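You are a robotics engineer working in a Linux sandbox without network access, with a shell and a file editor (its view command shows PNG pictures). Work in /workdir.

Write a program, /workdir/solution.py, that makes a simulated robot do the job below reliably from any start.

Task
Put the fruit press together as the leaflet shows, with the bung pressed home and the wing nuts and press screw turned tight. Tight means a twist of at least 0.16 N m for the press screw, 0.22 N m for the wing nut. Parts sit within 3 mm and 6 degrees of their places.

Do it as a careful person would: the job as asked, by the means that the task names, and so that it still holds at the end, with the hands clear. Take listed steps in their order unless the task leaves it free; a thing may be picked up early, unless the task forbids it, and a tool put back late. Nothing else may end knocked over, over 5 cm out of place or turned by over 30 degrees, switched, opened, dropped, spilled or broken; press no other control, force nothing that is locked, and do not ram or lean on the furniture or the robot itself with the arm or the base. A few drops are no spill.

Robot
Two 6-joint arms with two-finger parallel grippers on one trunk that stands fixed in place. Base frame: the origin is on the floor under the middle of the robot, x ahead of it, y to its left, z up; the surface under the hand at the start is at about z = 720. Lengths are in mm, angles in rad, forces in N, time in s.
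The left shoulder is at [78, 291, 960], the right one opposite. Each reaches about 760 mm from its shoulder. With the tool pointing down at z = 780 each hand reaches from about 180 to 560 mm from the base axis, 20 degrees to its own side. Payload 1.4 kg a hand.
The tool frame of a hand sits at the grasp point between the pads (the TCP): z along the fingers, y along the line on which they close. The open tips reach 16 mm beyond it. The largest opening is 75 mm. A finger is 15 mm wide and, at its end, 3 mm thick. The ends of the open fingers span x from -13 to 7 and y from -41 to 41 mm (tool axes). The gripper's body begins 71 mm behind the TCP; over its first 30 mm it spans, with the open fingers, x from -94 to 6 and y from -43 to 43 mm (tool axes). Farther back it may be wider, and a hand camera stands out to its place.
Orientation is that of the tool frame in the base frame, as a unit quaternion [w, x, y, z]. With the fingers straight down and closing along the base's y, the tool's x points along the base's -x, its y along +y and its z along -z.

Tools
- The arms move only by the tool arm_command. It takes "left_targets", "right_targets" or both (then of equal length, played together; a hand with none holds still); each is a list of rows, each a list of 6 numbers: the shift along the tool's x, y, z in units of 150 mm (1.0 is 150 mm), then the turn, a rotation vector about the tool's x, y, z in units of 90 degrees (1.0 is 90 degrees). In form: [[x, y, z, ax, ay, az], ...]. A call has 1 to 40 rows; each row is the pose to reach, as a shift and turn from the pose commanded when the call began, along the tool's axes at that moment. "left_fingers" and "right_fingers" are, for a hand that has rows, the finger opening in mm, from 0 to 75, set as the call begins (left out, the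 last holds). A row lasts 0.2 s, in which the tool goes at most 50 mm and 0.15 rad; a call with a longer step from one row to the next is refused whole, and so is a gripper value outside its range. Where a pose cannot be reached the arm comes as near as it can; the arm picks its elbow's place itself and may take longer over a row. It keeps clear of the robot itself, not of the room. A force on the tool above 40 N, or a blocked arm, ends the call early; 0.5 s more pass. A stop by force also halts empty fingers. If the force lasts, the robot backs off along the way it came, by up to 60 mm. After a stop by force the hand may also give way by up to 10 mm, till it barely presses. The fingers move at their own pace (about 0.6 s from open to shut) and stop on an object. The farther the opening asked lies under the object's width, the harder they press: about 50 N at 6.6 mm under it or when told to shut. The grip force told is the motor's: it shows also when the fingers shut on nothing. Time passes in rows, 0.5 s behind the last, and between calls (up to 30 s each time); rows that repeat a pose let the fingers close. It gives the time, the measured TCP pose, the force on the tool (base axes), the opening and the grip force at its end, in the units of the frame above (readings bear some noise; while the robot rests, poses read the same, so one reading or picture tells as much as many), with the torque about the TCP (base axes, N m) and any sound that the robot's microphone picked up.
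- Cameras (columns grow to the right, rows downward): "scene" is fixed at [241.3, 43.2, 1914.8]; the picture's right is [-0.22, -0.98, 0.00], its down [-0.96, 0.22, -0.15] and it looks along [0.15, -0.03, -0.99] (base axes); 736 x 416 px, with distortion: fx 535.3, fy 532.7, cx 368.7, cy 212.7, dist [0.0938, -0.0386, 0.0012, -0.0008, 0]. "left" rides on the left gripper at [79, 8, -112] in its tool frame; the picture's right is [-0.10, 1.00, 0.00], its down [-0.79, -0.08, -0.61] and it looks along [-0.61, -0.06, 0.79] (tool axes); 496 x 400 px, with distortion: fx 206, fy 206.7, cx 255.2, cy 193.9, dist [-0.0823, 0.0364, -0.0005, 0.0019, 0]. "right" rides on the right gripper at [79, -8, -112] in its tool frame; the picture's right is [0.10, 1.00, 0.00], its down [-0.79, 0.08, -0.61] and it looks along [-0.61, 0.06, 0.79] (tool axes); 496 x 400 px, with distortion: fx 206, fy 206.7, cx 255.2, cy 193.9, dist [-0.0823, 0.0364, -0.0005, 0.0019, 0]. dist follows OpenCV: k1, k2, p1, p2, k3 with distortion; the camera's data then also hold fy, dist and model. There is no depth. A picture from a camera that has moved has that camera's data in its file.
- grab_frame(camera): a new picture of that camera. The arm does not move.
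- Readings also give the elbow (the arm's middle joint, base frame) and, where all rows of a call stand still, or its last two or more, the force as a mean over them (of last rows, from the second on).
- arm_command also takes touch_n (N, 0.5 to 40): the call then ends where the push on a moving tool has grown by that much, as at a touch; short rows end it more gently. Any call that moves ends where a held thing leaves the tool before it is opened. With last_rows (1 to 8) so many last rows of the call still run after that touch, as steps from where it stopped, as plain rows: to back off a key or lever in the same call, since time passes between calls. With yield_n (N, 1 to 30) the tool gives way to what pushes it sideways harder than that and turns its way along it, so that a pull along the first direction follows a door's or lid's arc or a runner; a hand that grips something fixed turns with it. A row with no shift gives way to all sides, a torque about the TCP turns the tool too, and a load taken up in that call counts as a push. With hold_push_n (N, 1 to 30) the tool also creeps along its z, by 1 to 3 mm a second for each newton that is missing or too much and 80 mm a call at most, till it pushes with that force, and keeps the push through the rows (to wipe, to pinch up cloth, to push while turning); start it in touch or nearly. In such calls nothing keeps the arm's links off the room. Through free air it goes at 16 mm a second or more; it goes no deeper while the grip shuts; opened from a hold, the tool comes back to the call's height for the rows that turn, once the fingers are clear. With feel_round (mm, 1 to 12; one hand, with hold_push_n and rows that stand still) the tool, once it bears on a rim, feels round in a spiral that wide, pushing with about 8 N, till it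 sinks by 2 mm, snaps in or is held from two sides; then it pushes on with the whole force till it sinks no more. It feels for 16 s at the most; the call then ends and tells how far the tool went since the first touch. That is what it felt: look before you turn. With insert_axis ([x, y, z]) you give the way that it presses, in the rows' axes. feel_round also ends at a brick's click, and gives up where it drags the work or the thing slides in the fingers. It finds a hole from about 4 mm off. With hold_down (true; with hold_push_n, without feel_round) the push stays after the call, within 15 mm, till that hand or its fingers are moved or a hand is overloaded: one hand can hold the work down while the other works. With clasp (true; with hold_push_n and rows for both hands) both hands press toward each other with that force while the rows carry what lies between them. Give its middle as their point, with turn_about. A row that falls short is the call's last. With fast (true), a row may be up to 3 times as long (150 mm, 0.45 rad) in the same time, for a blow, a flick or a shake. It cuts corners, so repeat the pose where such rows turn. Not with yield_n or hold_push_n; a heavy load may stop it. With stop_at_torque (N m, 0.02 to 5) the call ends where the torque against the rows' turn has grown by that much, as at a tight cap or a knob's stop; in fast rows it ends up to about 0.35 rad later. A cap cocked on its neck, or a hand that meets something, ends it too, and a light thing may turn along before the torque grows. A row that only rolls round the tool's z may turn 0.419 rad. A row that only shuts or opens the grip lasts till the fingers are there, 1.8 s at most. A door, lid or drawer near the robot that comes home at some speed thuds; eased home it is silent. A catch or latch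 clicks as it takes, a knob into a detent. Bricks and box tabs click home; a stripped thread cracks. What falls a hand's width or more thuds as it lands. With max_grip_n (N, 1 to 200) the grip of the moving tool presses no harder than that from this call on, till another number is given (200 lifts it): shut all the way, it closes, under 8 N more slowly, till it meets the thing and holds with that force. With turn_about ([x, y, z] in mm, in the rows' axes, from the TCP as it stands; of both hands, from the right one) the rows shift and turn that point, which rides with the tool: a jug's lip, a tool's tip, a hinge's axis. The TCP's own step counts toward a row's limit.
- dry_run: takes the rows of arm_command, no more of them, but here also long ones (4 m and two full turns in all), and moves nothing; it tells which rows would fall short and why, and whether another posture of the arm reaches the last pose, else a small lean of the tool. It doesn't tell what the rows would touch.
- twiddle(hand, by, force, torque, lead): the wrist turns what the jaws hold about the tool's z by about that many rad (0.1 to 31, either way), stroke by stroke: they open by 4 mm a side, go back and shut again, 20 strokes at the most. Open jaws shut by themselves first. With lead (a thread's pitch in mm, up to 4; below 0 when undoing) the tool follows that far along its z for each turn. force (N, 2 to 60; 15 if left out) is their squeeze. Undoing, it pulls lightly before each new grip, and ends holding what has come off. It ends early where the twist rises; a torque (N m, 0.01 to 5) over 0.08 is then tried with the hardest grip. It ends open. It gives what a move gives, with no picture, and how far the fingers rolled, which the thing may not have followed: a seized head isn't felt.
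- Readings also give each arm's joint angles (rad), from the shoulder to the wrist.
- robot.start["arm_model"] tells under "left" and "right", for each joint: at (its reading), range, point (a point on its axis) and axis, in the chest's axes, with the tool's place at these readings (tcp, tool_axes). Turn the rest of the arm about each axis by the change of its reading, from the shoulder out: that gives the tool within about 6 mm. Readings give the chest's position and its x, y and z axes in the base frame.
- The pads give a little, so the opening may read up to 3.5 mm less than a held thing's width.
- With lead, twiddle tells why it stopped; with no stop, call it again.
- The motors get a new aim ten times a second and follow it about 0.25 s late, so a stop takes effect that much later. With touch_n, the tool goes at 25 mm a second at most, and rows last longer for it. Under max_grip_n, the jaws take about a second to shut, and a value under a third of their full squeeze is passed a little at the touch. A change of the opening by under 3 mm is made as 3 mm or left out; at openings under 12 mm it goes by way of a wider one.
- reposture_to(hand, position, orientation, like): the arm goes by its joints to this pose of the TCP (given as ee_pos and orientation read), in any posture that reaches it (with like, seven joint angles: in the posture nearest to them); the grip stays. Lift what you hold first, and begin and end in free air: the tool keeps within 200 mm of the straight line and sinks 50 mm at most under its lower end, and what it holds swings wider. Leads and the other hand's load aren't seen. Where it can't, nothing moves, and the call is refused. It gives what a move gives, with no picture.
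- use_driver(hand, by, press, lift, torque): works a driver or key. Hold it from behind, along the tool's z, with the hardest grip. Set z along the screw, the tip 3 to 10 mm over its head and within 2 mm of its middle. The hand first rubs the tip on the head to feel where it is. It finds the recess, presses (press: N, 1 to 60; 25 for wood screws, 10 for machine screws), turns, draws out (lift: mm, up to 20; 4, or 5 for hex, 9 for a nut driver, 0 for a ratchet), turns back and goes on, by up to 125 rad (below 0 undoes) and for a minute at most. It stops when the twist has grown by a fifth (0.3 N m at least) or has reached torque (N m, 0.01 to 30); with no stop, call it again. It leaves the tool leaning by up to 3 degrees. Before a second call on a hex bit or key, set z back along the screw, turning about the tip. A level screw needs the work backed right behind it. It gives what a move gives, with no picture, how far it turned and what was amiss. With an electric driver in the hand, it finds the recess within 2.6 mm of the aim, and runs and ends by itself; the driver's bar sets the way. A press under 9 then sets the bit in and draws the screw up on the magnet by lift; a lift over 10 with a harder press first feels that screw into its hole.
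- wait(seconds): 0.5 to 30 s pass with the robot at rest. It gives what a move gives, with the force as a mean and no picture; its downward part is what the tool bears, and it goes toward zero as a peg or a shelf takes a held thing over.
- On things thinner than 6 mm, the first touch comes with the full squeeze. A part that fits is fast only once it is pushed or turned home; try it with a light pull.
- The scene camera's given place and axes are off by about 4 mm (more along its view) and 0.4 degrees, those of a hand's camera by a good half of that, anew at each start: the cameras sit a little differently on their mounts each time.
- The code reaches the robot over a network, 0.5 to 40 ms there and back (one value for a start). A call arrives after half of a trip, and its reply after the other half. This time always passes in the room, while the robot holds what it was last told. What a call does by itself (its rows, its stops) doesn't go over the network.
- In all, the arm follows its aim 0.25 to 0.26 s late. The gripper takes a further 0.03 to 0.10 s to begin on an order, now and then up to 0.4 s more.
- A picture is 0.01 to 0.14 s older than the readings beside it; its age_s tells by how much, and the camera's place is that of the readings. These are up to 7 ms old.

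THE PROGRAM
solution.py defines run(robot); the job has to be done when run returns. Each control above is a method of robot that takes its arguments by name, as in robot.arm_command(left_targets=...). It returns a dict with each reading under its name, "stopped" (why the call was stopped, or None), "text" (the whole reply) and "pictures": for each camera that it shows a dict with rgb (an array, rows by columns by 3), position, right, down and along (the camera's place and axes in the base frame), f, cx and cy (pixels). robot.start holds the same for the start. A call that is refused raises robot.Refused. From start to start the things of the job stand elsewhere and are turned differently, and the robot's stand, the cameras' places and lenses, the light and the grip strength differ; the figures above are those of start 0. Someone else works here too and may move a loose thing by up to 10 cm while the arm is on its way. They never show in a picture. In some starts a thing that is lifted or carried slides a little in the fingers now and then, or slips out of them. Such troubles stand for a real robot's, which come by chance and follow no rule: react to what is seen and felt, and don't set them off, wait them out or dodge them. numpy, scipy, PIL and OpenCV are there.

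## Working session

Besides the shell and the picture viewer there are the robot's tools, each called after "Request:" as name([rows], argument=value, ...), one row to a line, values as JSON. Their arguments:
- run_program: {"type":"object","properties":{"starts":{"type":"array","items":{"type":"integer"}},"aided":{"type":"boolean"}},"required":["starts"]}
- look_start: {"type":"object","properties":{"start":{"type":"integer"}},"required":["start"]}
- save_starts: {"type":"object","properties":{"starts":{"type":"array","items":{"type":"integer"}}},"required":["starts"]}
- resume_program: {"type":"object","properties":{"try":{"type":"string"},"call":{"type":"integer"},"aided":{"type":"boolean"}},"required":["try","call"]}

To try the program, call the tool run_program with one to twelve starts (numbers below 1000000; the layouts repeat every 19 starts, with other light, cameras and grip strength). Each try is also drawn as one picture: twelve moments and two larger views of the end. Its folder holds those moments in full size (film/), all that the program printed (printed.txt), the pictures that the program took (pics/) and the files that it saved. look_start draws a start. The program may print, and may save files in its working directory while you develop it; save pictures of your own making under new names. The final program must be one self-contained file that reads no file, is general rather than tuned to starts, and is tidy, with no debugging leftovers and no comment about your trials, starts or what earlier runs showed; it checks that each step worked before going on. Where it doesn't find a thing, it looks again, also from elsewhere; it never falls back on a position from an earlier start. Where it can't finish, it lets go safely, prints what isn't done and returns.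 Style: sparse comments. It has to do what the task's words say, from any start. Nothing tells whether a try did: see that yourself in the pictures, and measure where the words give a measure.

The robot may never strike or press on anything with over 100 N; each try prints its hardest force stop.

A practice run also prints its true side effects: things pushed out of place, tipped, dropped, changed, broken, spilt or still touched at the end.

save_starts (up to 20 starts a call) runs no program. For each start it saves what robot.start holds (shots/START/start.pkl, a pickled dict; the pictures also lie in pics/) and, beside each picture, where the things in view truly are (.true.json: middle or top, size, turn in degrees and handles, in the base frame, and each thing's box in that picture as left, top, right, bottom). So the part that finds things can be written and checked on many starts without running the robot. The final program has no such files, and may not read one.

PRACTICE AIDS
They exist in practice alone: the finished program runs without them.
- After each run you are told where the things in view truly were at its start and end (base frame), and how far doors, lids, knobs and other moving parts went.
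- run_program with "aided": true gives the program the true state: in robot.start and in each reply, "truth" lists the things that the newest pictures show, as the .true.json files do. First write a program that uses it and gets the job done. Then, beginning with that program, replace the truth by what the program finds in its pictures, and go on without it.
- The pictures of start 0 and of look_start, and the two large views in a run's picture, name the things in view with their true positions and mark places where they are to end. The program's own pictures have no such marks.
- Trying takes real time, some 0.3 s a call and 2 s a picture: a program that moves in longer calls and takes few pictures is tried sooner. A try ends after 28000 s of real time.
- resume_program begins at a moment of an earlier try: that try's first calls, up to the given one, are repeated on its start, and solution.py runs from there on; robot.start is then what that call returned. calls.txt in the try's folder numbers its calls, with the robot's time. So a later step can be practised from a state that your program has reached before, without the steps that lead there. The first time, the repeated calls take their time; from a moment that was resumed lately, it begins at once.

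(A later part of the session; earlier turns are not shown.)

View /workdir/tmp/a.png

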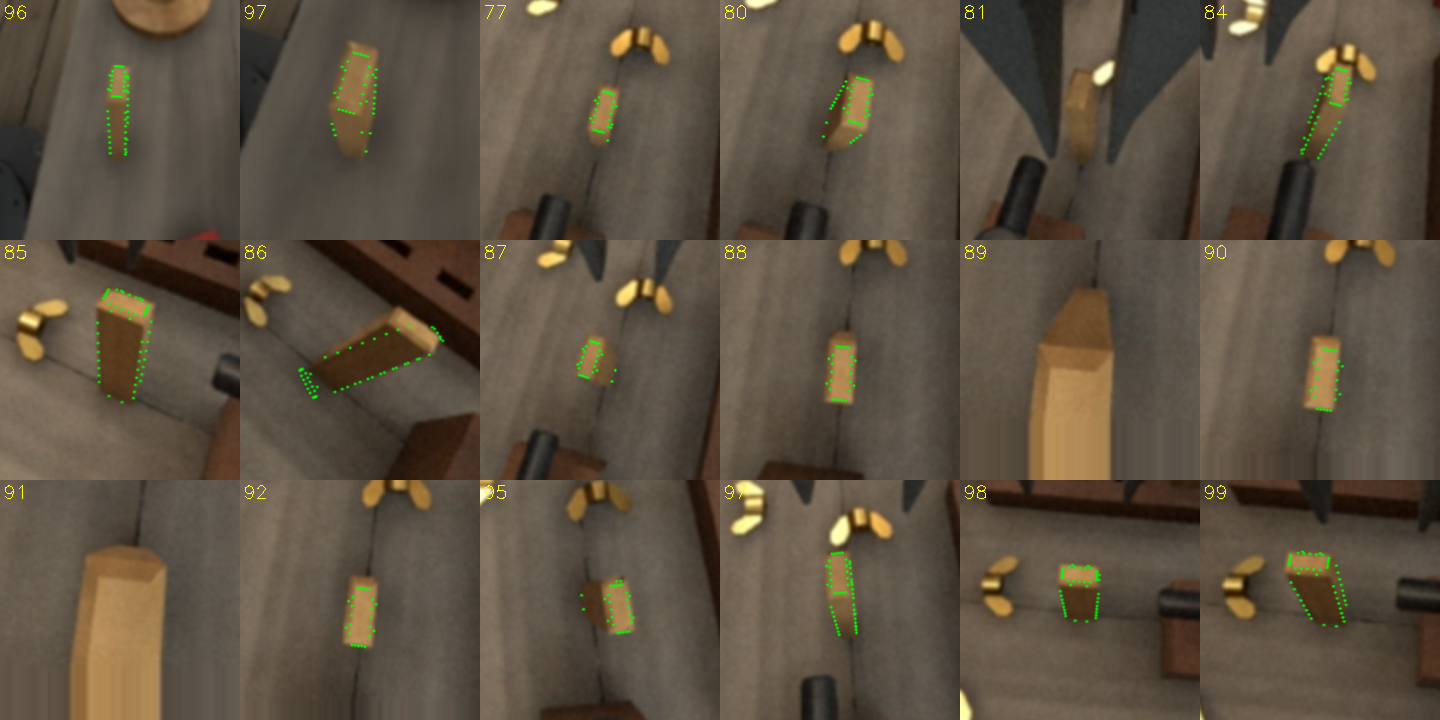

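```bash
cd /workdir; wc -l src/*.py; cat build.sh
```

```text
   146 src/a_geometry.py
    82 src/b_kinematics.py
   342 src/c_shape.py
   274 src/d_arm.py
   464 src/e_vision.py
   302 src/f_plan.py
   277 src/g_job.py
   344 src/h_carry.py
   206 src/i_turn.py
   204 src/j_steps.py
  2641 total
#!/bin/bash
# ./build.sh final | ./build.sh EXPERIMENT
cd /workdir
if [ "$1" = final ]; then cat src/*.py | grep -v '^ *dbg' > solution.py; else cat src/*.py dev/debug.py exp/$1.py > solution.py; fi
python3 -m py_compile solution.py && wc -l solution.py
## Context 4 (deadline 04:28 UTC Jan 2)
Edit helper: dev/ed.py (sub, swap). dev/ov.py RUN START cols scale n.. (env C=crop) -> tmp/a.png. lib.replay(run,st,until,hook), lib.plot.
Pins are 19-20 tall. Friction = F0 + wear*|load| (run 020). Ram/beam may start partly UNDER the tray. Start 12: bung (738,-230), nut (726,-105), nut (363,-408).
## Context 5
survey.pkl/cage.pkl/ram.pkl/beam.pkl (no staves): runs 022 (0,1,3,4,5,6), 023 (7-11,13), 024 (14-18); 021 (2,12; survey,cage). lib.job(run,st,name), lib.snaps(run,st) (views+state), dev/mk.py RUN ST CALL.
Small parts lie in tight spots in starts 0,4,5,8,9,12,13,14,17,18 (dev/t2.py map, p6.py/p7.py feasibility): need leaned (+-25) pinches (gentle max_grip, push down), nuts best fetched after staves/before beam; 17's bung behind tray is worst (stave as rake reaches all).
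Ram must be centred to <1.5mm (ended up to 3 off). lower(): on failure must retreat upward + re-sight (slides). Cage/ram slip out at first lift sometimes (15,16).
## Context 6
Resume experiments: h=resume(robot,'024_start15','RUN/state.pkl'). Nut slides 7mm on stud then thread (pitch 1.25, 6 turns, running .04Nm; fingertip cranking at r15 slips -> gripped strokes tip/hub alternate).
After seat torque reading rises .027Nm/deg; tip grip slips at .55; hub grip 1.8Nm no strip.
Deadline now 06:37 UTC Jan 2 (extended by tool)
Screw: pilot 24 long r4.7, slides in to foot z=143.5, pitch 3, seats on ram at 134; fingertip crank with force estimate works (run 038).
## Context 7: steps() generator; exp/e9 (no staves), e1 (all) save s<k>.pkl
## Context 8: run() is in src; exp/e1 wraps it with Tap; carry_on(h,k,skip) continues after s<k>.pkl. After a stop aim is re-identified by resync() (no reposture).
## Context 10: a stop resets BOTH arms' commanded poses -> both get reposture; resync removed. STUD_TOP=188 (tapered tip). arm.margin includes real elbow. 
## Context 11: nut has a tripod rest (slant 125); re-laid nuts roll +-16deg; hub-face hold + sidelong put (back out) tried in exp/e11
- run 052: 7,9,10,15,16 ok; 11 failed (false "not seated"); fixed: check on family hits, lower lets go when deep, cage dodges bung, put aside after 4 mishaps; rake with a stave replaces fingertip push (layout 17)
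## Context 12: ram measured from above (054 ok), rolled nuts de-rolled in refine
```

```bash
cd /workdir; cat src/j_steps.py
```

```text
# ---------------------------------------------------------------- the leaflet's steps

STAGES = ["bung", "strainer disc", "basket cage", "staves", "press ram", "cross beam", "wing nuts", "press screw"]


def upright_hand(arm, tools):
    return np.maximum(np.degrees(np.arccos(np.clip(-tools[:, 2, 2], -1, 1))) - 45, 0) / 15


class Job(Turner):
    def fit_bung(self):
        self.need(self.bung)
        goals = [Stop(pose(rz(yaw), (DRAIN, 0, FLOOR - 7.2)), self.base, 7.2) for yaw in (0, 120, 240)]
        arm, stop, goal = self.bring(self.bung, goals, self.planner.lay_downs(self.bung))
        snapped = self.press(arm, self.enter(arm, stop, goal))
        self.release(arm, stop, snapped)
        if not snapped:
            raise Failed("the bung doesn't snap home")

    def fit_strainer(self):
        self.place(self.strainer, [Stop(pose(rz(yaw), (0, 0, FLOOR)), self.base, 18) for yaw in (0, 120, 240)])

    def fit_cage(self):
        """Takes the cage down a little off centre, to clear the bung, and then onto the pins."""
        goals = [Stop(pose(rz(yaw), (0, 0, FLOOR)), self.base, 25) for yaw in (90, -90)]
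        if any(goal.holds(self.cage) for goal in goals):
            return
        arm, stop, goal = self.bring(self.cage, goals)
        aside = pose(p=3.5 * self.base.pose[:3, 0]) @ goal
        arm.settle(shift(z=stop.entry + HOVER) @ aside, 0.7, arm.foot)
        arm.line(shift(z=20) @ aside, 5, free=False)
        arm.settle(shift(z=20) @ goal, 0.7, arm.foot, 2, free=False)
        dbg("  past bung", arm.miss(goal, arm.foot))
        self.lower(arm, goal, 17)
        self.release(arm, stop)

    def slot_order(self):
        """The slots that take a stave by its narrow sides come first, while there is room beside them."""
        way = unit((self.cage.middle - self.right.chain.shoulder)[:2])
        along = [(self.cage.pose @ slot)[:2, 0] @ way for slot in SLOTS]
        return [SLOTS[k] for k in np.argsort([-abs(a) - 0.01 * a for a in along])]

    def pick_end(self, stave, plan):
        """Takes that end of a fallen stave for its top which gives the better plan."""
        ends, costs = [stave.pose, stave.pose @ pose(ry(180), 98 * UP)], []
        for stave.local in ends:
            costs.append((plan() or [NO_WAY])[0])
        stave.local = ends[np.argmin(costs)]

    def fit_stave(self, slot):
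        seat = self.cage.pose @ slot
        goals = [Stop(shift(z=drop) @ slot @ pose(rz(yaw)), self.cage, 72 - drop, seat @ pose(rz(yaw)), cost, 6)
                 for drop, cost in ((0, 0), (8, 0.3), (18, 1.5)) for yaw in (0, 180)]
        staves = [stave for stave in self.staves if stave.found]
        loose = [stave for stave in staves if stave.holder is not self.cage or np.linalg.norm((stave.pose - seat)[:2, 3]) < 10]
        if not loose:
            self.need(next(stave for stave in self.staves if not stave.found))
        pockets = [Stop(pocket, self.rack, 25) for pocket in POCKETS
                   if all(np.linalg.norm((self.rack.pose @ pocket - stave.pose)[:3, 3]) > 15 for stave in loose)]
        for stave in sorted(loose, key=lambda stave: (stave.holder is None, stave.holder is not self.cage)):
            if stave.holder is not self.rack:
                middles = pockets + (self.planner.set_downs(stave) if slant(stave.resting) > 45 else [])
                if stave.holder is None:
                    self.pick_end(stave, lambda: self.planner.plan(stave, goals, middles, upright_hand))
                return self.place(stave, goals, middles, upright_hand)
        dbg("SLOT", heading(seat[:3, 0]))
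        dbg_quiet(True)
        for middles in ([], pockets):
            plans = [self.planner.plan(stave, goals, middles, upright_hand) for stave in loose]
            costs = [plan[0] if plan else NO_WAY for plan in plans]
            if min(costs) < 4.6:
                break
        dbg_quiet(False)
        far = [np.linalg.norm(stave.middle - self.right.chain.shoulder) for stave in loose]
        self.place(loose[np.argmin(costs - 0.004 * np.array(far))], goals, pockets, upright_hand)

    def off_centre(self, ram):
        """Looks into the basket from above; tells how far the ram stands from the middle of the press."""
        room, middle = self.room, self.base.pose @ shift(z=FLOOR + 20)
        arm = self.vantage(carry(middle, 88 * UP), (130, 160, 190))
        if arm is None:
            raise Failed("the basket can't be looked into")
        view, cage = self.look(arm, self.base), self.cage.local
        room.choose([view], ram, pose(p=grid(span(6, 1), span(6, 1), [0])) @ middle, 1.0)
        room.adjust([view], {ram: spread(2, 2, 0.2), self.cage: spread(1, 1, 0.1, az=1)}, [self.base], (2, 1.5, 1.5))
        dbg("  ram at", (ram.pose - middle)[:3, 3], *room.agreement([view], ram), "cage", (self.cage.local - cage)[:3, 3], arm, tilt_of(arm.pose))
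        dbg_view(room, view)
        self.cage.local = cage
        return (ram.pose - middle)[:3, 3] * [1, 1, 0]

    def fit_ram(self):
        """Lowers the ram into the basket. It has play there, and is shifted till it stands in the middle."""
        ram, goals = self.ram, [Stop(pose(rz(yaw), (0, 0, FLOOR + 20)), self.base, 78) for yaw in (0, 120, 240)]
        self.need(ram)
        if ram.holder is not self.base or ram.pose[2, 3] > goals[0].where[2, 3] + 4:
            self.place(ram, goals, (), upright_hand)
        for within in (1.4, 1.4, 1.7, 2.0, 2.3):
            error, seen = self.off_centre(ram), ram.pose
            if np.linalg.norm(error) < within:
                return
            plan = self.planner.plan(ram, goals, (), upright_hand)
            if plan is None:
                raise Failed("no way to take the press ram")
            _, arm, grasp, width, stop = plan
            self.grip(arm, ram, grasp, width)
            ram.local[::2, 3] = (inv(arm.pose) @ seen)[::2, 3]
            goal = pose(p=(stop.where - ram.pose)[:3, 3] * [1, 1, 0]) @ arm.pose
            dbg("  shift", arm.miss(goal))
            arm.line(shift(z=4) @ arm.pose, 4, free=False)
            arm.settle(shift(z=4) @ goal, 0.6, arm.foot)
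            arm.line(goal, 4, free=False)
            arm.settle(goal, 0.7, arm.foot, 2, free=False)
            dbg("  shifted", arm.miss(goal, arm.foot))
            self.release(arm, stop, sure=True)
        raise Failed("the press ram is off centre")

    def stand_nut(self, nut):
        """Stands a nut on its foot in the open. Let go at a slant, it tips onto its foot."""
        for _ in range(6):
            self.need(nut)
            if slant(nut.resting) < 10:
                return
            goals = [Stop(place @ pose(rx(side * lean), 8.4 * np.sin(np.radians(lean)) * UP), None, 0, place, cost, spare)
                     for place in self.planner.free_places(nut, np.eye(4)) for side in (-1, 1)
                     for lean, cost, spare in ((0, 0, 12), (20, 0.25, 12), (30, 0.55, 12), (36, 1.5, 4.5))]
            self.place(nut, goals, self.planner.lay_downs(nut))
            nut.lose()
            self.find()
        raise Failed("the wing nut doesn't stand")

    def fit_beam(self):
        self.place(self.beam, [Stop(pose(rz(yaw), (0, 0, SHOULDER)), self.base, STUD_TOP - SHOULDER, peek=(-45, 0, 0))
                               for yaw in (90, -90)])

    def fit_nut(self, side):
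        """Winds a nut onto the stud on this side; the two nuts are alike."""
        def order(nut):
            if not nut.found:
                return 2, 0
            if nut.holder is self.base:
                return (-2 if side * nut.local[1, 3] > 0 else 3), 0
            return -(nut.holder in self.arms), np.linalg.norm(nut.middle - goals[0].where[:3, 3])

        goals = [Stop(pose(rz(yaw), (0, side * POST, STUD_TOP - 11)), self.base, 11) for yaw in range(0, 360, 15)]
        nut = min(self.nuts, key=order)
        self.need(nut)
        if nut.holder is not self.base:
            self.stand_nut(nut)
            arm, stop, goal = self.bring(nut, goals, self.planner.set_downs(nut), upright_hand)
            self.enter(arm, stop, goal)
            self.release(arm, stop)
        self.wind(nut, TABLE + BEAM_TOP)

    def fit_screw(self):
        if self.screw.holder is not self.base:
            goals = [Stop(pose(rz(yaw), (0, 0, SHOULDER - 10.5)), self.base, 36.5) for yaw in range(0, 360, 15)]
            arm, stop, goal = self.bring(self.screw, goals, (), upright_hand)
            self.enter(arm, stop, goal)
            self.release(arm, stop)
        self.crank(self.screw, TABLE + FLOOR + 108)

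    def steps(self):
        """What is to be done, in the leaflet's order: the stage, a step and its details."""
        yield "bung", self.fit_bung
        yield "strainer disc", self.fit_strainer
        yield "basket cage", self.fit_cage
        for slot in self.slot_order():
            yield "staves", self.fit_stave, slot
        yield "press ram", self.fit_ram
        for nut in self.nuts:
            yield "cross beam", self.stand_nut, nut
        yield "cross beam", self.fit_beam
        for side in (1, -1):
            yield "wing nuts", self.fit_nut, side
        yield "press screw", self.fit_screw

    def clear_off(self):
        """Puts back whatever is still held, and takes the hands away."""
        for _ in range(3):
            try:
                self.withdraw()
                for arm in self.arms:
                    if arm.cargo:
                        self.put_aside(arm)
                    self.park(arm)
                return
            except Failed as why:
                print(f"While clearing off, {why}.")


def run(robot):
    job, stage = Job(robot), STAGES[0]
    try:
        job.survey()
        dbg_save(job, "survey")
        for stage, *step in job.steps():
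            job.attempt(*step)
            dbg_save(job, stage)
        print("The press is put together.")
    except Failed as why:
        print(f"Stopped, as {why}. Not done: {', '.join(STAGES[STAGES.index(stage):])}.")
    job.clear_off()
```

```bash
cd /workdir; cat src/g_job.py
```

```text
# ---------------------------------------------------------------- looking and moving

# Tool place, heading and tilt of the left hand's first looks; the right hand's are their mirror image.
SURVEY = (((340, 400, 1000), 0, 0), ((470, 330, 1010), -25, 22), ((340, 150, 1000), 20, 0),
          ((420, 60, 1010), -15, 28), ((330, 60, 990), -75, 5))
PARK = ((230, 520, 1010), 10, 5)


class Hands:
    def __init__(self, robot):
        self.robot = robot
        self.left, self.right = self.arms = [Arm(robot, side) for side in ("left", "right")]
        self.left.other, self.right.other = self.right, self.left
        self.scene = Mount(robot.start["pictures"]["scene"])
        self.room = room = Room(self.arms)
        self.planner, self.trying, self.waiting = Planner(room), None, []
        self.base, self.rack, self.cage, self.beam, self.ram, self.strainer, self.block, self.bung, self.leaflet = (
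            room.add(make()) for make in
            (make_base, make_rack, make_cage, make_beam, make_ram, make_strainer, make_block, make_bung, make_leaflet))
        stave, nut = make_stave(), make_nut()
        self.staves = [room.add(stave, pocket, self.rack) for pocket in POCKETS]
        self.nuts = [room.add(nut), room.add(nut)]
        self.screw = room.add(make_screw(), pose(rz(90), (0, 0, 4)), self.block)

    def view(self, picture, arm=None):
        mount = arm or self.scene
        q = arm and arm.chain.ik(camera_pose(picture) @ inv(arm.lens)) - TRAIL * arm.slack
        balls = np.vstack([other.balls(other.q, other.gap) for other in self.arms])
        eye = arm.pose @ arm.lens @ nudge(arm.errors[11:]) if arm else mount.camera(q, mount.errors)
        balls = np.c_[carry(inv(eye), balls[:, :3]), balls[:, 3] + (1.5 if arm else 8)]
        return View(picture, mount, q, balls[np.linalg.norm(balls[:, :3], axis=1) > balls[:, 3] + 25])

    def snap(self, arm=None):
        name = arm.side if arm else "scene"
        return self.view(self.robot.grab_frame(camera=name)["pictures"][name], arm)

    def look(self, arm, at=None):
        """A picture by the hand's camera. Laid over the press and the thing, it corrects the hand's place."""
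        room, view = self.room, self.snap(arm)
        if at is None:
            return view
        given, place, before, results = view.pose, at.local, at.pose, []
        seated = at.rides(self.base)
        loose = spread(0.7, 0.7, 0.2, az=0.6) if seated else spread(2, 2, 0.2, az=150 / at.part.size)
        movers = {} if at is self.base else {at: loose}
        press = room.family(self.base)
        shown = list(dict.fromkeys(press + room.family(at)))
        for coarse in (False, True):
            view.pose, at.local = given, place
            if coarse and seated:
                room.swivel(view, shown, 1.5)
            elif coarse:
                room.choose([view], at, pose(p=grid(span(5, 1), span(5, 1), span(2, 1))) @ before, 1.0)
                level = shift(z=before[2, 3] - at.pose[2, 3])
                view.pose = level @ view.pose
                at.put(level @ at.pose, at.holder)
            room.adjust([view], movers, press, reaches=(3.5, 2.5, 1.5))
            results.append((np.prod(room.agreement([view], *shown)), view.pose, at.local))
        _, view.pose, at.local = max(results, key=lambda result: result[0])
        if seated:
            view.pose, at.local = before @ inv(at.pose) @ view.pose, place
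        arm.correction = view.pose @ inv(given) @ arm.correction
        dbg("  camera", (arm.pose - inv(arm.correction) @ arm.pose)[:3, 3], np.degrees(angle_axis(arm.correction[:3, :3])), results[0][0], results[1][0], movers and at)
        return view

    def posture(self, arm, place, yaw, tilt):
        return arm.chain.ik(pose(pointing(arm.sign * yaw, tilt), np.multiply(place, [1, arm.sign, 1])))

    def park(self, arm):
        q = self.posture(arm, *PARK)
        if np.abs(arm.q - q).max() > 0.1:
            arm.sweep(self.planner.route(arm, q, arm.gap))

    def travel(self, arm, q, fingers=None):
        if arm.margin(q) < -0.05:
            raise Failed("the place is out of reach")
        self.park(arm.other)
        arm.correction = np.eye(4)
        arm.sweep(self.planner.route(arm, q, max(arm.gap, fingers or 0)), fingers=fingers, rest=2)

    def tour(self, arm, lean):
        """Pictures of the whole table by the hand's camera."""
        shots = []
        for place, yaw, tilt in SURVEY:
            arm.sweep([self.posture(arm, place, yaw + lean, tilt + abs(lean) / 2)], fingers=75, rest=2)
            shots.append(self.snap(arm))
        arm.tone = np.median([view.table_tone() for view in shots], 0) - 0.1
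        arm.sweep([self.posture(arm, (380, 300, 1030), 0, 15), self.posture(arm, *PARK)])
        return shots

    def survey(self):
        """Finds all things, and with them the errors of the arms and cameras."""
        room = self.room
        views = [self.view(self.robot.start["pictures"]["scene"])]
        for arm in self.arms:
            arm.sweep([self.posture(arm, *PARK)])
        views.append(self.snap())
        self.scene.tone = views[-1].table_tone()
        large = [self.base, self.rack, self.cage, self.beam, self.ram, self.strainer, self.block]
        for lean in (0, 20, -20):
            shots = {arm: self.tour(arm, lean) for arm in self.arms}
            for least in (0.42, 0.42, 0.36, 0.3):
                for thing in large:
                    if not thing.found:
                        room.search(views, thing, least=least)
                for arm in self.arms:
                    views += self.align(arm, shots[arm], views, [thing for thing in large if thing.found])
                if all(thing.found for thing in large) and (least < 0.4 or not any(shots.values())):
                    break
            if self.base.found and all(arm.aligned for arm in self.arms):
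                break
        else:
            raise Failed("the press was not found")
        x, y, yaw = grid(span(7, 1.2), span(7, 1.2), span(3, 1)).T
        room.choose(views, self.base, self.base.pose @ pose(rz(yaw), np.c_[x, y, 0 * x]), 1.0)
        room.area = WORK_AREA[:2] + around(self.base.middle, 510)[2:]
        self.find_leaflet(views)
        for thing in large:
            if thing is not self.base and not (thing.found and room.search(views, thing, around(thing.middle, 75))):
                room.search(views, thing)
        room.adjust(views, {thing: spread(5, 5, 0.3, az=2) for thing in large if thing.found}, reaches=(4, 3, 3, 2, 2, 1.5), learn=True)
        sides = [self.base.pose @ pose(rz(yaw)) for yaw in (0, 180)]
        self.base.put(min(sides, key=lambda M: room.shade(views, carry(M, [DRAIN, 0, FLOOR - 2]))))
        for thing in (*self.nuts, self.bung):
            room.search(views, thing, least=0.33)
        dbg("SURVEY", self)
        with contextlib.suppress(Failed):
            self.find(views)

    def find_leaflet(self, views):
        middle = self.base.pose[:2, 3] + [190, 150]
        self.leaflet.put(on_table(*middle))
        for half, step, blur in (((130, 260, 18), (14, 14, 4.5), 3.0), ((14, 14, 4), (3, 3, 1), 1.0)):
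            x, y, yaw = grid(*map(span, half, step)).T
            poses = self.leaflet.pose @ pose(rz(yaw), np.c_[x, y, 0 * x])
            self.room.choose(self.room.best_views(views, carry(self.leaflet.pose, [50, 0, 110]), 20, 2) + views[1:2],
                             self.leaflet, poses, blur)
        self.room.adjust(views, {self.leaflet: spread(5, 5, az=2)})
        dbg("leaflet", self.leaflet, self.room.agreement(views, self.leaflet))

    def align(self, arm, shots, views, things):
        """Takes from shots those that can be laid over the things, and returns them."""
        room, good, merits = self.room, [], {}
        marks = [member for thing in things for member in room.family(thing)]
        for view in sorted(shots, key=lambda view: -len(room.outline(view, marks)[0])):
            guide = good or [other for other in views if other.mount is arm]
            errors, doubt = arm.errors, arm.doubt
            if guide:
                room.adjust(guide, {}, marks, reaches=(1.5,), learn=True)
            view.pose = arm.camera(view.q, arm.errors)
            arm.errors, arm.doubt = errors, doubt
            room.swivel(view, marks, 3.5 if guide else 8.0)
            room.adjust([view], {}, marks, reaches=(5, 4, 3, 2))
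            fits, counts = np.transpose([room.agreement([view], thing) for thing in things])
            merits[view] = fits @ counts / (counts.sum() + 30)
            dbg("  align", arm.side, merits[view], fits, counts)
            good = [other for other in merits if merits[other] > max(0.42, 0.8 * max(merits.values()))]
        shots[:] = [view for view in shots if view not in good]
        arm.aligned |= bool(good)
        if arm.aligned:
            room.adjust(views + good, {thing: spread(5, 5, 0.3, az=2) for thing in things}, marks)
        return good

    def vantage(self, point, distances, apart_from=None):
        """Takes a hand to where its camera sees the point well, and returns that arm."""
        options, probes = [], point + np.r_[at_height(ngon(12, 5), 3), [6 * UP]]
        things = [thing for thing in self.room.known() if np.linalg.norm(thing.middle - point) > 5]
        yaw, tilt, distance = grid(np.arange(-160, 161, 20), np.arange(-45, 46, 10), distances).T
        for arm in self.arms:
            tools = pose(pointing(yaw, tilt), point) @ pose(p=-arm.lens[:3, 3] - np.outer(distance, [-0.25, 0, 0.97]))
            stack = arm.solve(tools, exact=False)
            cost = distance / 60 + np.abs(tilt + 10) / 30 + 0.2 * np.abs(stack - arm.q).sum(1)
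            usable = arm.margin(stack) > 0.22
            options += [(price, arm, q, eye) for price, q, eye in zip(cost[usable], stack[usable], carry(tools[usable], [arm.lens[:3, 3]])[:, 0])]
        options = [(price + 1.5 * self.room.hidden(eye, probes, things).sum(), arm, q) for price, arm, q, eye in options
                   if apart_from is None or np.linalg.norm(eye - apart_from) > 80]
        for price, arm, q in sorted(options, key=lambda option: option[0]):
            if price < 11 and self.planner.clearance(arm, q, arm.gap) > 20:
                self.travel(arm, q)
                return arm
        return None

    def lost(self):
        """The things without a place that have not been looked for since."""
        return [thing for thing in self.room.things if thing.local is None and not thing.sought]

    def need(self, thing):
        if not thing.found:
            raise Failed(f"the {thing.part.name} was not found")

    def find(self, earlier=()):
        """Looks for the things without a place, from one side after another."""
        refuted = []
        for view in self.lookouts(earlier) if self.lost() else ():
            for thing in self.lost():
                if self.discover(view, thing, refuted):
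                    place = thing.middle
                    dbg("FIND?", thing)
                    if not self.confirm(view, thing):
                        refuted.append(place)
                        thing.local = thing.holder = None
                dbg("FIND", thing)
            dbg_view(self.room, view)
            if not self.lost():
                return
        for thing in self.lost():
            thing.sought = True

    def discover(self, view, thing, refuted):
        """Looks for a thing in a picture: in its last seat, close by, anywhere on the table, and on other things."""
        room = self.room
        if thing.last_seen is None:
            return room.search([view], thing, WORK_AREA, TABLE, 0.45, refuted)
        local, holder = thing.last_place
        if isinstance(holder, Thing) and holder.found:
            thing.local, thing.holder = local, holder
            doubted = any(np.linalg.norm(thing.middle - place) < 5 for place in refuted)
            if thing.part.pitch:
                room.choose([view], thing, thing.pose @ pose(rz(np.arange(0, 180, 5))), 1.0)
            room.adjust([view], {thing: spread(2, 2, 1, az=2)})
            if not doubted and room.evidence(view, thing, 0) > 0.55:
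                return True
        thing.local = thing.holder = None
        if any(room.search([view], thing, area, TABLE, least, refuted)
               for area, least in ((around(thing.last_seen, 140), 0.36), (WORK_AREA, 0.45))):
            return True
        ledges = [(self.base, FLOOR, 85), (self.rack, 29, 85), (self.beam, 15.5, 115)]
        for ledge, height, half in ledges[:3 if thing.part.small else int(thing.part.size < 55)]:
            if ledge.found and ledge is not thing:
                level = ledge.pose[2, 3] + height
                if room.search([view], thing, around(ledge.middle, half), level, 0.45, refuted):
                    if room.room_at(np.r_[thing.middle[:2], level - 3], [ledge]) < 0:
                        return True
                    thing.local = None
        return False

    def confirm(self, view, thing):
        """Takes a second, closer look at a thing that was found."""
        arm = self.vantage(thing.middle, np.array([140, 190, 250]) + thing.part.size, view.eye)
        if arm is None:
            return thing.middle[0] > WORK_AREA[0]
        view = self.look(arm, thing.holder)
        dbg_view(self.room, view)
        if thing.holder:
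            return self.room.evidence(view, thing) > 0.4
        return self.room.reconsider(view, thing, 0.33)

    def lookouts(self, earlier):
        """Pictures from where the hands are, from above, and then of what is still unseen of the table."""
        room, (x0, x1, y0, y1) = self.room, self.room.area
        cells = at_height(grid(np.arange(x0 + 40, x1, 15), np.arange(y0 + 30, y1, 15)), TABLE + 10)
        cells[np.linalg.norm((cells - self.base.middle)[:, :2], axis=1) < 90, 2] += FLOOR
        cells = cells[room.clearance(np.c_[cells, 0 * cells[:, 0]][:, None], room.known(), floor=False) > 6]
        wanted = np.ones(len(cells))
        for thing in self.lost():
            if thing.last_seen is not None:
                wanted += 30 * np.exp(-(np.linalg.norm((cells - thing.last_seen)[:, :2], axis=1) / 130) ** 4)
        near = np.linalg.norm(cells[:, None] - cells, axis=2) < 60

        def seen(view):
            wanted[(np.linalg.norm(cells - view.eye, axis=1) < 480) & ~room.covered(view, cells)] *= 0.25
            return view

        for view in earlier:
            seen(view)
        for arm in [] if earlier else sorted(self.arms, key=lambda arm: arm.pose[2, 3]) + [None]:
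            yield self.look(arm)
        for _ in range(16):
            centre = np.argmax(wanted * (near @ wanted))
            wanted[centre] = 0
            arm = self.vantage(cells[centre], (200, 260, 330))
            if arm:
                yield seen(self.look(arm))
            else:
                wanted[near[centre]] *= 0.5
```

```bash
cd /workdir; cat src/h_carry.py
```

```text
# ---------------------------------------------------------------- taking and putting

HOVER, SHUT = 8.0, 1.5
TIP = np.array([2.5, 0, 11.0])


class Carrier(Hands):
    def spot(self, arm, thing):
        """Looks at a thing that is to be taken, and at its neighbours."""
        room, root = self.room, thing.holder or thing
        view = self.look(arm, root)
        if thing.holder:
            room.adjust([view], {thing: spread(0.7, 0.7, 0.5, 1.5, 1.5, 2)}, reaches=(2, 1.5))
        elif len(thing.part.rests) > 1 and thing.part.small:
            room.reconsider(view, thing, 0.25)
        elif thing.part.alike:
            room.refine([view], thing)
        fit, count = room.agreement([view], thing)
        dbg("  spot", thing, fit, count, room.tint([view], thing))
        dbg_view(room, view)
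        place = thing.middle
        for other in room.known():
            if other.holder is None and other not in (self.base, self.leaflet):
                if np.linalg.norm(other.middle - place) < 130 + other.part.size and room.absent(view, other):
                    dbg("  absent", other)
                    other.lose()
        if thing.found and count > 20 and fit < 0.25:
            thing.lose()
        if self.lost():
            raise Failed(f"the {self.lost()[0].part.name} is not where it was")

    def clear_above(self, thing, tool, gap):
        """By how much the tool must rise to have its fingers just above the thing."""
        return float(np.clip(thing.corners[:, 2].max() + 10 - carry(tool, fingertips(gap))[:, 2].min(), 10, 45))

    def grip(self, arm, thing, grasp, width, pinch=False):
        """Goes down on the thing and shuts the fingers; a pinch is gentle, and of any width."""
        rise, opening = Stop(thing.pose).rise, width + (PINCH_SPARE if pinch else SPARE)
        self.trying = arm, thing.pose @ grasp
        self.travel(arm, arm.solve(shift(z=rise) @ thing.pose @ grasp), opening)
        close = self.clear_above(thing, thing.pose @ grasp, opening)
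        for height in (close, 0):
            planned = thing.pose @ grasp
            self.spot(arm, thing)
            goal = thing.pose @ grasp
            cramped = self.planner.crowd_cost(arm, goal[None], np.array([opening]), Stop(thing.pose), [thing], -1.0)
            if cramped[0] >= NO_WAY or np.abs(displacement(planned, goal) * np.repeat([1, 40], 3)).max() > 10:
                self.trying = None
                raise Failed(f"the {thing.part.name} lies otherwise")
            if not height:
                arm.settle(shift(z=close) @ goal, 1.2, TIP)
            arm.line(shift(z=height) @ goal, 20 if height else 8, free=bool(height))
        arm.settle(goal, 1.0, TIP, 2, free=False)
        dbg("  at grasp", arm.miss(goal))
        low = carry(goal, fingertips(opening))[:, 2].min() - thing.corners[:, 2].min()
        if thing.part.slim and low < 5:
            arm.follow(arm.solve(pose(p=np.outer([0.5, 1], -(low + 2) * UP)) @ goal), (TIP, -1.0 * UP), False)
            dbg("  on table", arm.miss(goal), low)
            arm.fingers(0, max_grip_n=12 if pinch else 200)
        error = offset(inv(arm.pose) @ goal) * [1, 0, 1, 0, 1, 0]
        arm.relax(0, max_grip_n=12 if pinch else 200)
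        dbg("  gap", arm.gap, width, arm.miss(goal))
        if arm.gap < SHUT or not pinch and not -5 < arm.gap - width < 2.5:
            arm.fingers(opening)
            raise Failed(f"the {thing.part.name} was missed")
        thing.hand_to(arm, nudge(error) @ inv(grasp))
        arm.cargo, arm.held_gap, arm.held_at, arm.mishaps = thing, arm.gap, arm.pose, 0

    def take(self, arm, thing, grasp, width, pinch=False):
        aside, rise = self.planner.way_out(thing), Stop(thing.pose).rise
        self.grip(arm, thing, grasp, width, pinch)
        if aside.any():
            dbg("  aside", aside)
            arm.line(pose(p=aside) @ arm.pose, 8, free=False)
        arm.line(shift(z=rise) @ arm.pose, 15, free=False)

    def make_way(self, thing, plan):
        """Sets aside a loose part without which the plan can be made. Tells whether there was one."""
        places = {other: other.local for other in self.room.known()
                  if other.holder is None and other.part.holds and other is not thing and other not in self.waiting}
        for other in places:
            other.local = None
        best = plan()
        for other in sorted(places, key=lambda other: -other.part.size) if best else []:
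            other.local = places[other]
            still = plan()
            best, other.local = still or best, other.local if still else None
        blockers = [other for other in places if other.local is None] if best else []
        for other in places:
            other.local = places[other]
        if blockers:
            dbg("MAKE WAY", blockers[0])
            self.waiting.append(thing)
            self.place(blockers[0], self.planner.set_downs(blockers[0], [thing.middle, best[-1].where[:3, 3], self.base.middle]))
            self.waiting.pop()
        return bool(blockers)

    def rake(self, thing):
        """Pushes a thing along the table with a stave. It has to be looked for afterwards."""
        staves = sorted((stave for stave in self.staves if stave.holder is self.rack),
                        key=lambda stave: np.linalg.norm(stave.middle - self.base.middle))
        for stave, (start, way) in ((stave, rake) for stave in staves[:4] for rake in self.planner.rakes(thing, stave)[:8]):
            stop, pocket = Stop(inv(self.base.pose) @ start, self.base, 36), Stop(stave.local, self.rack, 25)
            taste = functools.partial(self.planner.way_cost, stop, way)
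            if self.planner.plan(stave, [stop], (), taste):
                break
        else:
            raise Failed(f"no way to take the {thing.part.name}")
        dbg("RAKE", start, way)
        arm, stop, goal = self.bring(stave, [stop], (), taste)
        self.lower(arm, goal, stop.entry)
        arm.line(pose(p=way) @ goal, 5, free=False)
        dbg("  raked", arm.miss(pose(p=way) @ goal, arm.foot))
        arm.line(pose(p=stop.rise * UP - 8 * unit(way)) @ arm.pose, 12, free=False)
        thing.put(pose(p=way) @ thing.pose)
        thing.lose()
        self.place(stave, [pocket])

    def shove(self, thing):
        """Takes a thing that can't be taken properly by any hold to a better place."""
        slim, planner = thing.part.slim, self.planner
        stops = planner.set_downs(thing) if slim else planner.roomier(thing)
        plan = planner.plan(thing, stops, rough=True)
        if plan:
            _, arm, grasp, width, stop = plan
            (self.take if slim else self.grip)(arm, thing, grasp, width, pinch=slim)
            self.put_down(arm, stop, slim)
        elif not self.make_way(thing, lambda: planner.plan(thing, stops, rough=True)):
            self.rake(thing)
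        self.find()

    def put_down(self, arm, stop, lifted=True):
        """Sets down what the hand holds, however it sits in the fingers. It has to be looked for afterwards."""
        thing, goal = arm.cargo, stop.where @ inv(arm.cargo.local)
        if lifted:
            self.travel(arm, arm.solve(shift(z=stop.rise) @ goal))
        arm.line(goal, 10, free=False)
        self.release(arm, stop)
        thing.lose()

    def put_aside(self, arm):
        """Sets down what the hand holds, in the open if it can, else where it was taken."""
        thing = arm.cargo
        taken = arm.held_at @ thing.local
        plan = self.planner.plan(thing, [Stop(place) for place in self.planner.free_places(thing, taken)])
        self.put_down(arm, plan[-1] if plan else Stop(taken))

    def inspect(self, arm, view, swung):
        """Fits the held thing to the view. It may have slid down in the fingers, or also have swung there."""
        room, thing = self.room, arm.cargo
        before, down, results = thing.local, unit(-arm.pose[2, :3] * [1, 0, 1]), []
        for drops, swings, head_start in [(np.arange(14), [0], 2.5), (np.arange(-3, 14), span(30, 1.5), 0)][:1 + swung]:
            thing.local, (drop, swing) = before, grid(drops, swings).T
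            room.choose([view], thing, arm.pose @ pose(ry(swing), np.outer(drop, down)) @ before, 1.0, head_start)
            room.adjust([view], {thing: spread_about(arm.pose, thing.pose, x=1.2, y=1, z=1.2, ax=1, ay=0.8 + 3 * swung, az=1)})
            results.append((*room.agreement([view], thing), thing.local))
        (fit, count, thing.local), (swung_fit, _, swung_pose) = results[0], results[-1]
        if swung_fit > 1.15 * fit + 3 / (count + 1):
            thing.local = swung_pose
        dbg("  in hand", offset(thing.local @ inv(before)) * np.repeat([1, 57.3], 3), fit, swung_fit, count)
        dbg_view(room, view)

    def sight(self, arm, stop, knocked=False):
        """Looks at the held thing and its place together; gives the tool's pose that puts it there."""
        self.inspect(arm, self.look(arm, stop.on), knocked or arm.mishaps > 0 or arm.cargo.part.small)
        goal = stop.where @ inv(arm.cargo.local)
        if arm.margin(arm.solve(shift(z=stop.entry + HOVER) @ goal)) < 0:
            raise Failed(f"the {arm.cargo.part.name} can't be put there as it is held")
        return goal

    def approach(self, arm, stop):
        """Brings the held thing to just above the place where it enters."""
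        top, above = shift(z=stop.rise) @ stop.where @ inv(arm.cargo.local), shift(z=stop.entry + HOVER)
        self.trying = arm, stop.where @ inv(arm.cargo.local)
        self.travel(arm, arm.solve(top if stop.peek is None else pose(p=stop.peek) @ top))
        goal = self.sight(arm, stop)
        if stop.peek is not None:
            arm.line(shift(z=stop.rise) @ goal, 12)
        arm.line(above @ goal, 12)
        for _ in range(3 if stop.on else 0):
            goal = self.sight(arm, stop)
            if arm.miss(above @ goal, arm.foot)[2] > HOVER - 2:
                arm.line(shift(z=HOVER + 4) @ arm.pose, 8, free=False)
            dbg("  off", arm.miss(above @ goal, arm.foot))
            near = np.linalg.norm(arm.miss(goal, arm.foot)[:2]) < 4
            arm.settle(above @ goal, 0.7, arm.foot)
            if near:
                break
        dbg("  settled", arm.miss(above @ goal, arm.foot))
        return goal

    def wiggle(self, arm, goal, radius, push=2.0, stretch=1.0):
        """Takes the foot of the held thing round a circle, bearing down lightly. It may be stretched in the line of sight."""
        circle = at_height(ngon(radius, 8) * [1, stretch], 0) @ rz(heading(goal[:3, 1])).T
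        arm.follow(arm.solve(pose(p=np.r_[circle, 0.6 * circle, [[0, 0, 0]]]) @ goal), (arm.foot, -push * UP), False)

    def lower(self, arm, goal, entry):
        """Lowers the held thing into its place, feeling round where it catches, or at least till it can be let go."""
        radii, drift = [1.2, 2, 2, 3, 3, 4, 2.5, 1.5], np.zeros(3)
        left = -arm.miss(goal, arm.foot)[2]
        if not entry:
            arm.line(goal, 5, free=False)
            return arm.follow(arm.solve(pose(p=np.outer([-2, -4, -6], UP)) @ goal), (arm.foot, -0.5 * UP), False, 2)
        while left > 2.5:
            if np.linalg.norm(arm.miss(goal, arm.foot)[:2]) > 9:
                raise Failed(f"the {arm.cargo.part.name} went astray")
            height = max(left - (HOVER + 10 if left > entry else 20), -2)
            arm.line(pose(p=drift + height * UP) @ goal, 5 if left > entry else 8, free=False)
            left = -arm.miss(goal, arm.foot)[2]
            dbg("  lower", height, arm.miss(goal, arm.foot), arm.force)
            caught = left
            while left > max(height, 0) + 3.2 and left > caught - 4:
                if not radii and left < entry - 8:
                    return
                if not radii:
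                    raise Failed(f"the {arm.cargo.part.name} doesn't go in")
                radius, on_rim = radii.pop(0), left > entry - 4
                if on_rim:
                    drift[:2] = np.clip(drift + 0.6 * arm.miss(goal, arm.foot), -6, 6)[:2]
                self.wiggle(arm, pose(p=drift + max(left - 4, -2) * UP) @ goal, radius, stretch=1.8 if on_rim and radius > 2 else 1)
                left = -arm.miss(goal, arm.foot)[2]
                dbg("  wiggle", arm.miss(goal, arm.foot), arm.force)
            if height < 0 and left < 3.2:
                return
            drift[:] = 0

    def back_out(self, arm, thing):
        """Draws the open fingers out from under the thing, if they are there."""
        hand, back = arm.balls(arm.q, arm.gap)[:-13], -unit(arm.pose[:3, 2] * [1, 1, 0])
        lifts = np.outer(np.arange(0, 40, 3), [0, 0, 1, 0])[:, None]
        for distance in range(0, 60, 3):
            room = self.room.clearance(hand + lifts + np.r_[distance * back, 0], [thing], floor=False).min()
            if room > (7 if distance else -2.5):
                break
        if distance:
            dbg("  back out", distance)
            arm.line(pose(p=distance * back) @ arm.pose, 6, free=False)

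    def release(self, arm, stop, sure=False):
        """Lets go and, unless sure of it, looks whether the thing sits in its seat."""
        thing = arm.cargo
        arm.relax()
        arm.cargo, aside = None, (thing.pose - stop.where)[:3, 3] * [1, 1, 0] * (stop.on is None)
        thing.put(pose(p=aside) @ (stop.where if stop.lands is None else stop.lands), stop.on)
        arm.fingers(arm.gap + stop.spare + 1.5)
        self.back_out(arm, thing)
        top = shift(z=stop.rise) @ arm.pose
        arm.line(shift(z=self.clear_above(thing, arm.pose, arm.gap) + 8) @ arm.pose, 8, free=False)
        if stop.on and not sure:
            self.check(self.look(arm, stop.on), thing, stop.entry)
        arm.line(top, 20, free=False)

    def empty_hands(self, keep=None):
        """Puts back what the hands hold, but for the thing to keep."""
        for arm in self.arms:
            if arm.cargo not in (None, keep):
                self.put_aside(arm)
                self.find()

    def bring(self, thing, goals, middles=(), taste=None):
        """Carries the thing to just above one of the goals, if need be putting it down to take it anew."""
        self.empty_hands(thing)
        for _ in range(7):
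            self.need(thing)
            plan = self.planner.plan(thing, goals, middles, taste)
            if plan is None:
                if thing.holder in self.arms:
                    self.empty_hands()
                elif not self.make_way(thing, lambda: self.planner.plan(thing, goals, middles, taste)):
                    self.shove(thing)
                continue
            _, arm, grasp, width, stop = plan
            if arm.cargo is None:
                self.take(arm, thing, grasp, width)
            goal = self.approach(arm, stop)
            if stop in goals:
                return arm, stop, goal
            self.lower(arm, goal, stop.entry)
            self.release(arm, stop)
        raise Failed(f"the {thing.part.name} can't be taken the right way")

    def place(self, thing, goals, middles=(), taste=None):
        if any(goal.holds(thing) for goal in goals):
            return
        arm, stop, goal = self.bring(thing, goals, middles, taste)
        self.lower(arm, goal, stop.entry)
        self.release(arm, stop)

    def check(self, view, thing, entry):
        """Makes sure that a thing sits in its place, and not above or beside it."""
        room, seat, results = self.room, thing.pose, []
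        for shifts in ([[0, 0, 0]], np.outer(np.arange(5, entry + 12, 1.5), UP)):
            room.choose([view], thing, pose(p=shifts) @ seat, 1.0)
            room.adjust([view], {thing: spread(0.7, 0.7, 1.5, 1.5, 1.5, 1)})
            fit, count = room.agreement([view], *room.family(thing.holder))
            results.append((*room.agreement([view], thing), fit * (count + 3), room.evidence(view, thing), thing.pose))
            dbg("PLACED", thing, offset(inv(seat) @ thing.pose) * np.repeat([1, 57.3], 3), *room.agreement([view], thing))
            thing.put(seat, thing.holder)
        dbg_view(room, view)
        (fit, count, hits, *seated), (high_fit, _, high_hits, *raised) = results
        dbg("  hits", hits, high_hits)
        evidence, where = raised if high_fit > 1.15 * fit + 3 / (count + 1) and high_hits > hits + 1 else seated
        if evidence < 0.4:
            thing.lose()
            raise Failed(f"the {thing.part.name} is not in its place")
        if where[2, 3] > seat[2, 3] + 4:
            thing.put(where, thing.holder)
            raise Failed(f"the {thing.part.name} is not seated")

    def withdraw(self):
        """After a mishap: takes the hands straight up, and puts down what is badly held."""
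        for arm in self.arms:
            low = carry(arm.pose, fingertips(arm.gap))[:, 2].min()
            if arm.cargo and arm.gap < SHUT:
                arm.cargo.lose()
                arm.cargo = None
            if not arm.cargo and arm.gap > SHUT and arm.squeeze > 5:
                arm.relax(arm.gap + 12)
            if arm.cargo:
                low = min(low, arm.cargo.corners[:, 2].min())
            if low < ABOVE_ALL - 10:
                arm.line(shift(z=ABOVE_ALL - low) @ arm.pose, 15, free=False)
            arm.mishaps += 1
            if arm.cargo and (abs(arm.gap - arm.held_gap) > 4 or arm.mishaps > 3):
                self.put_aside(arm)

    def attempt(self, step, *details):
        """Does a step; after a mishap, again and by preference in another way."""
        self.planner.shunned = []
        for tries_left in range(14, -1, -1):
            try:
                self.trying, self.waiting = None, []
                self.withdraw()
                self.find()
                return step(*details)
            except Failed as why:
                dbg("FAILED", why)
                self.planner.shunned += [self.trying] if self.trying else []
                for thing in self.room.things:
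                    thing.sought = False
                if not tries_left:
                    raise
```

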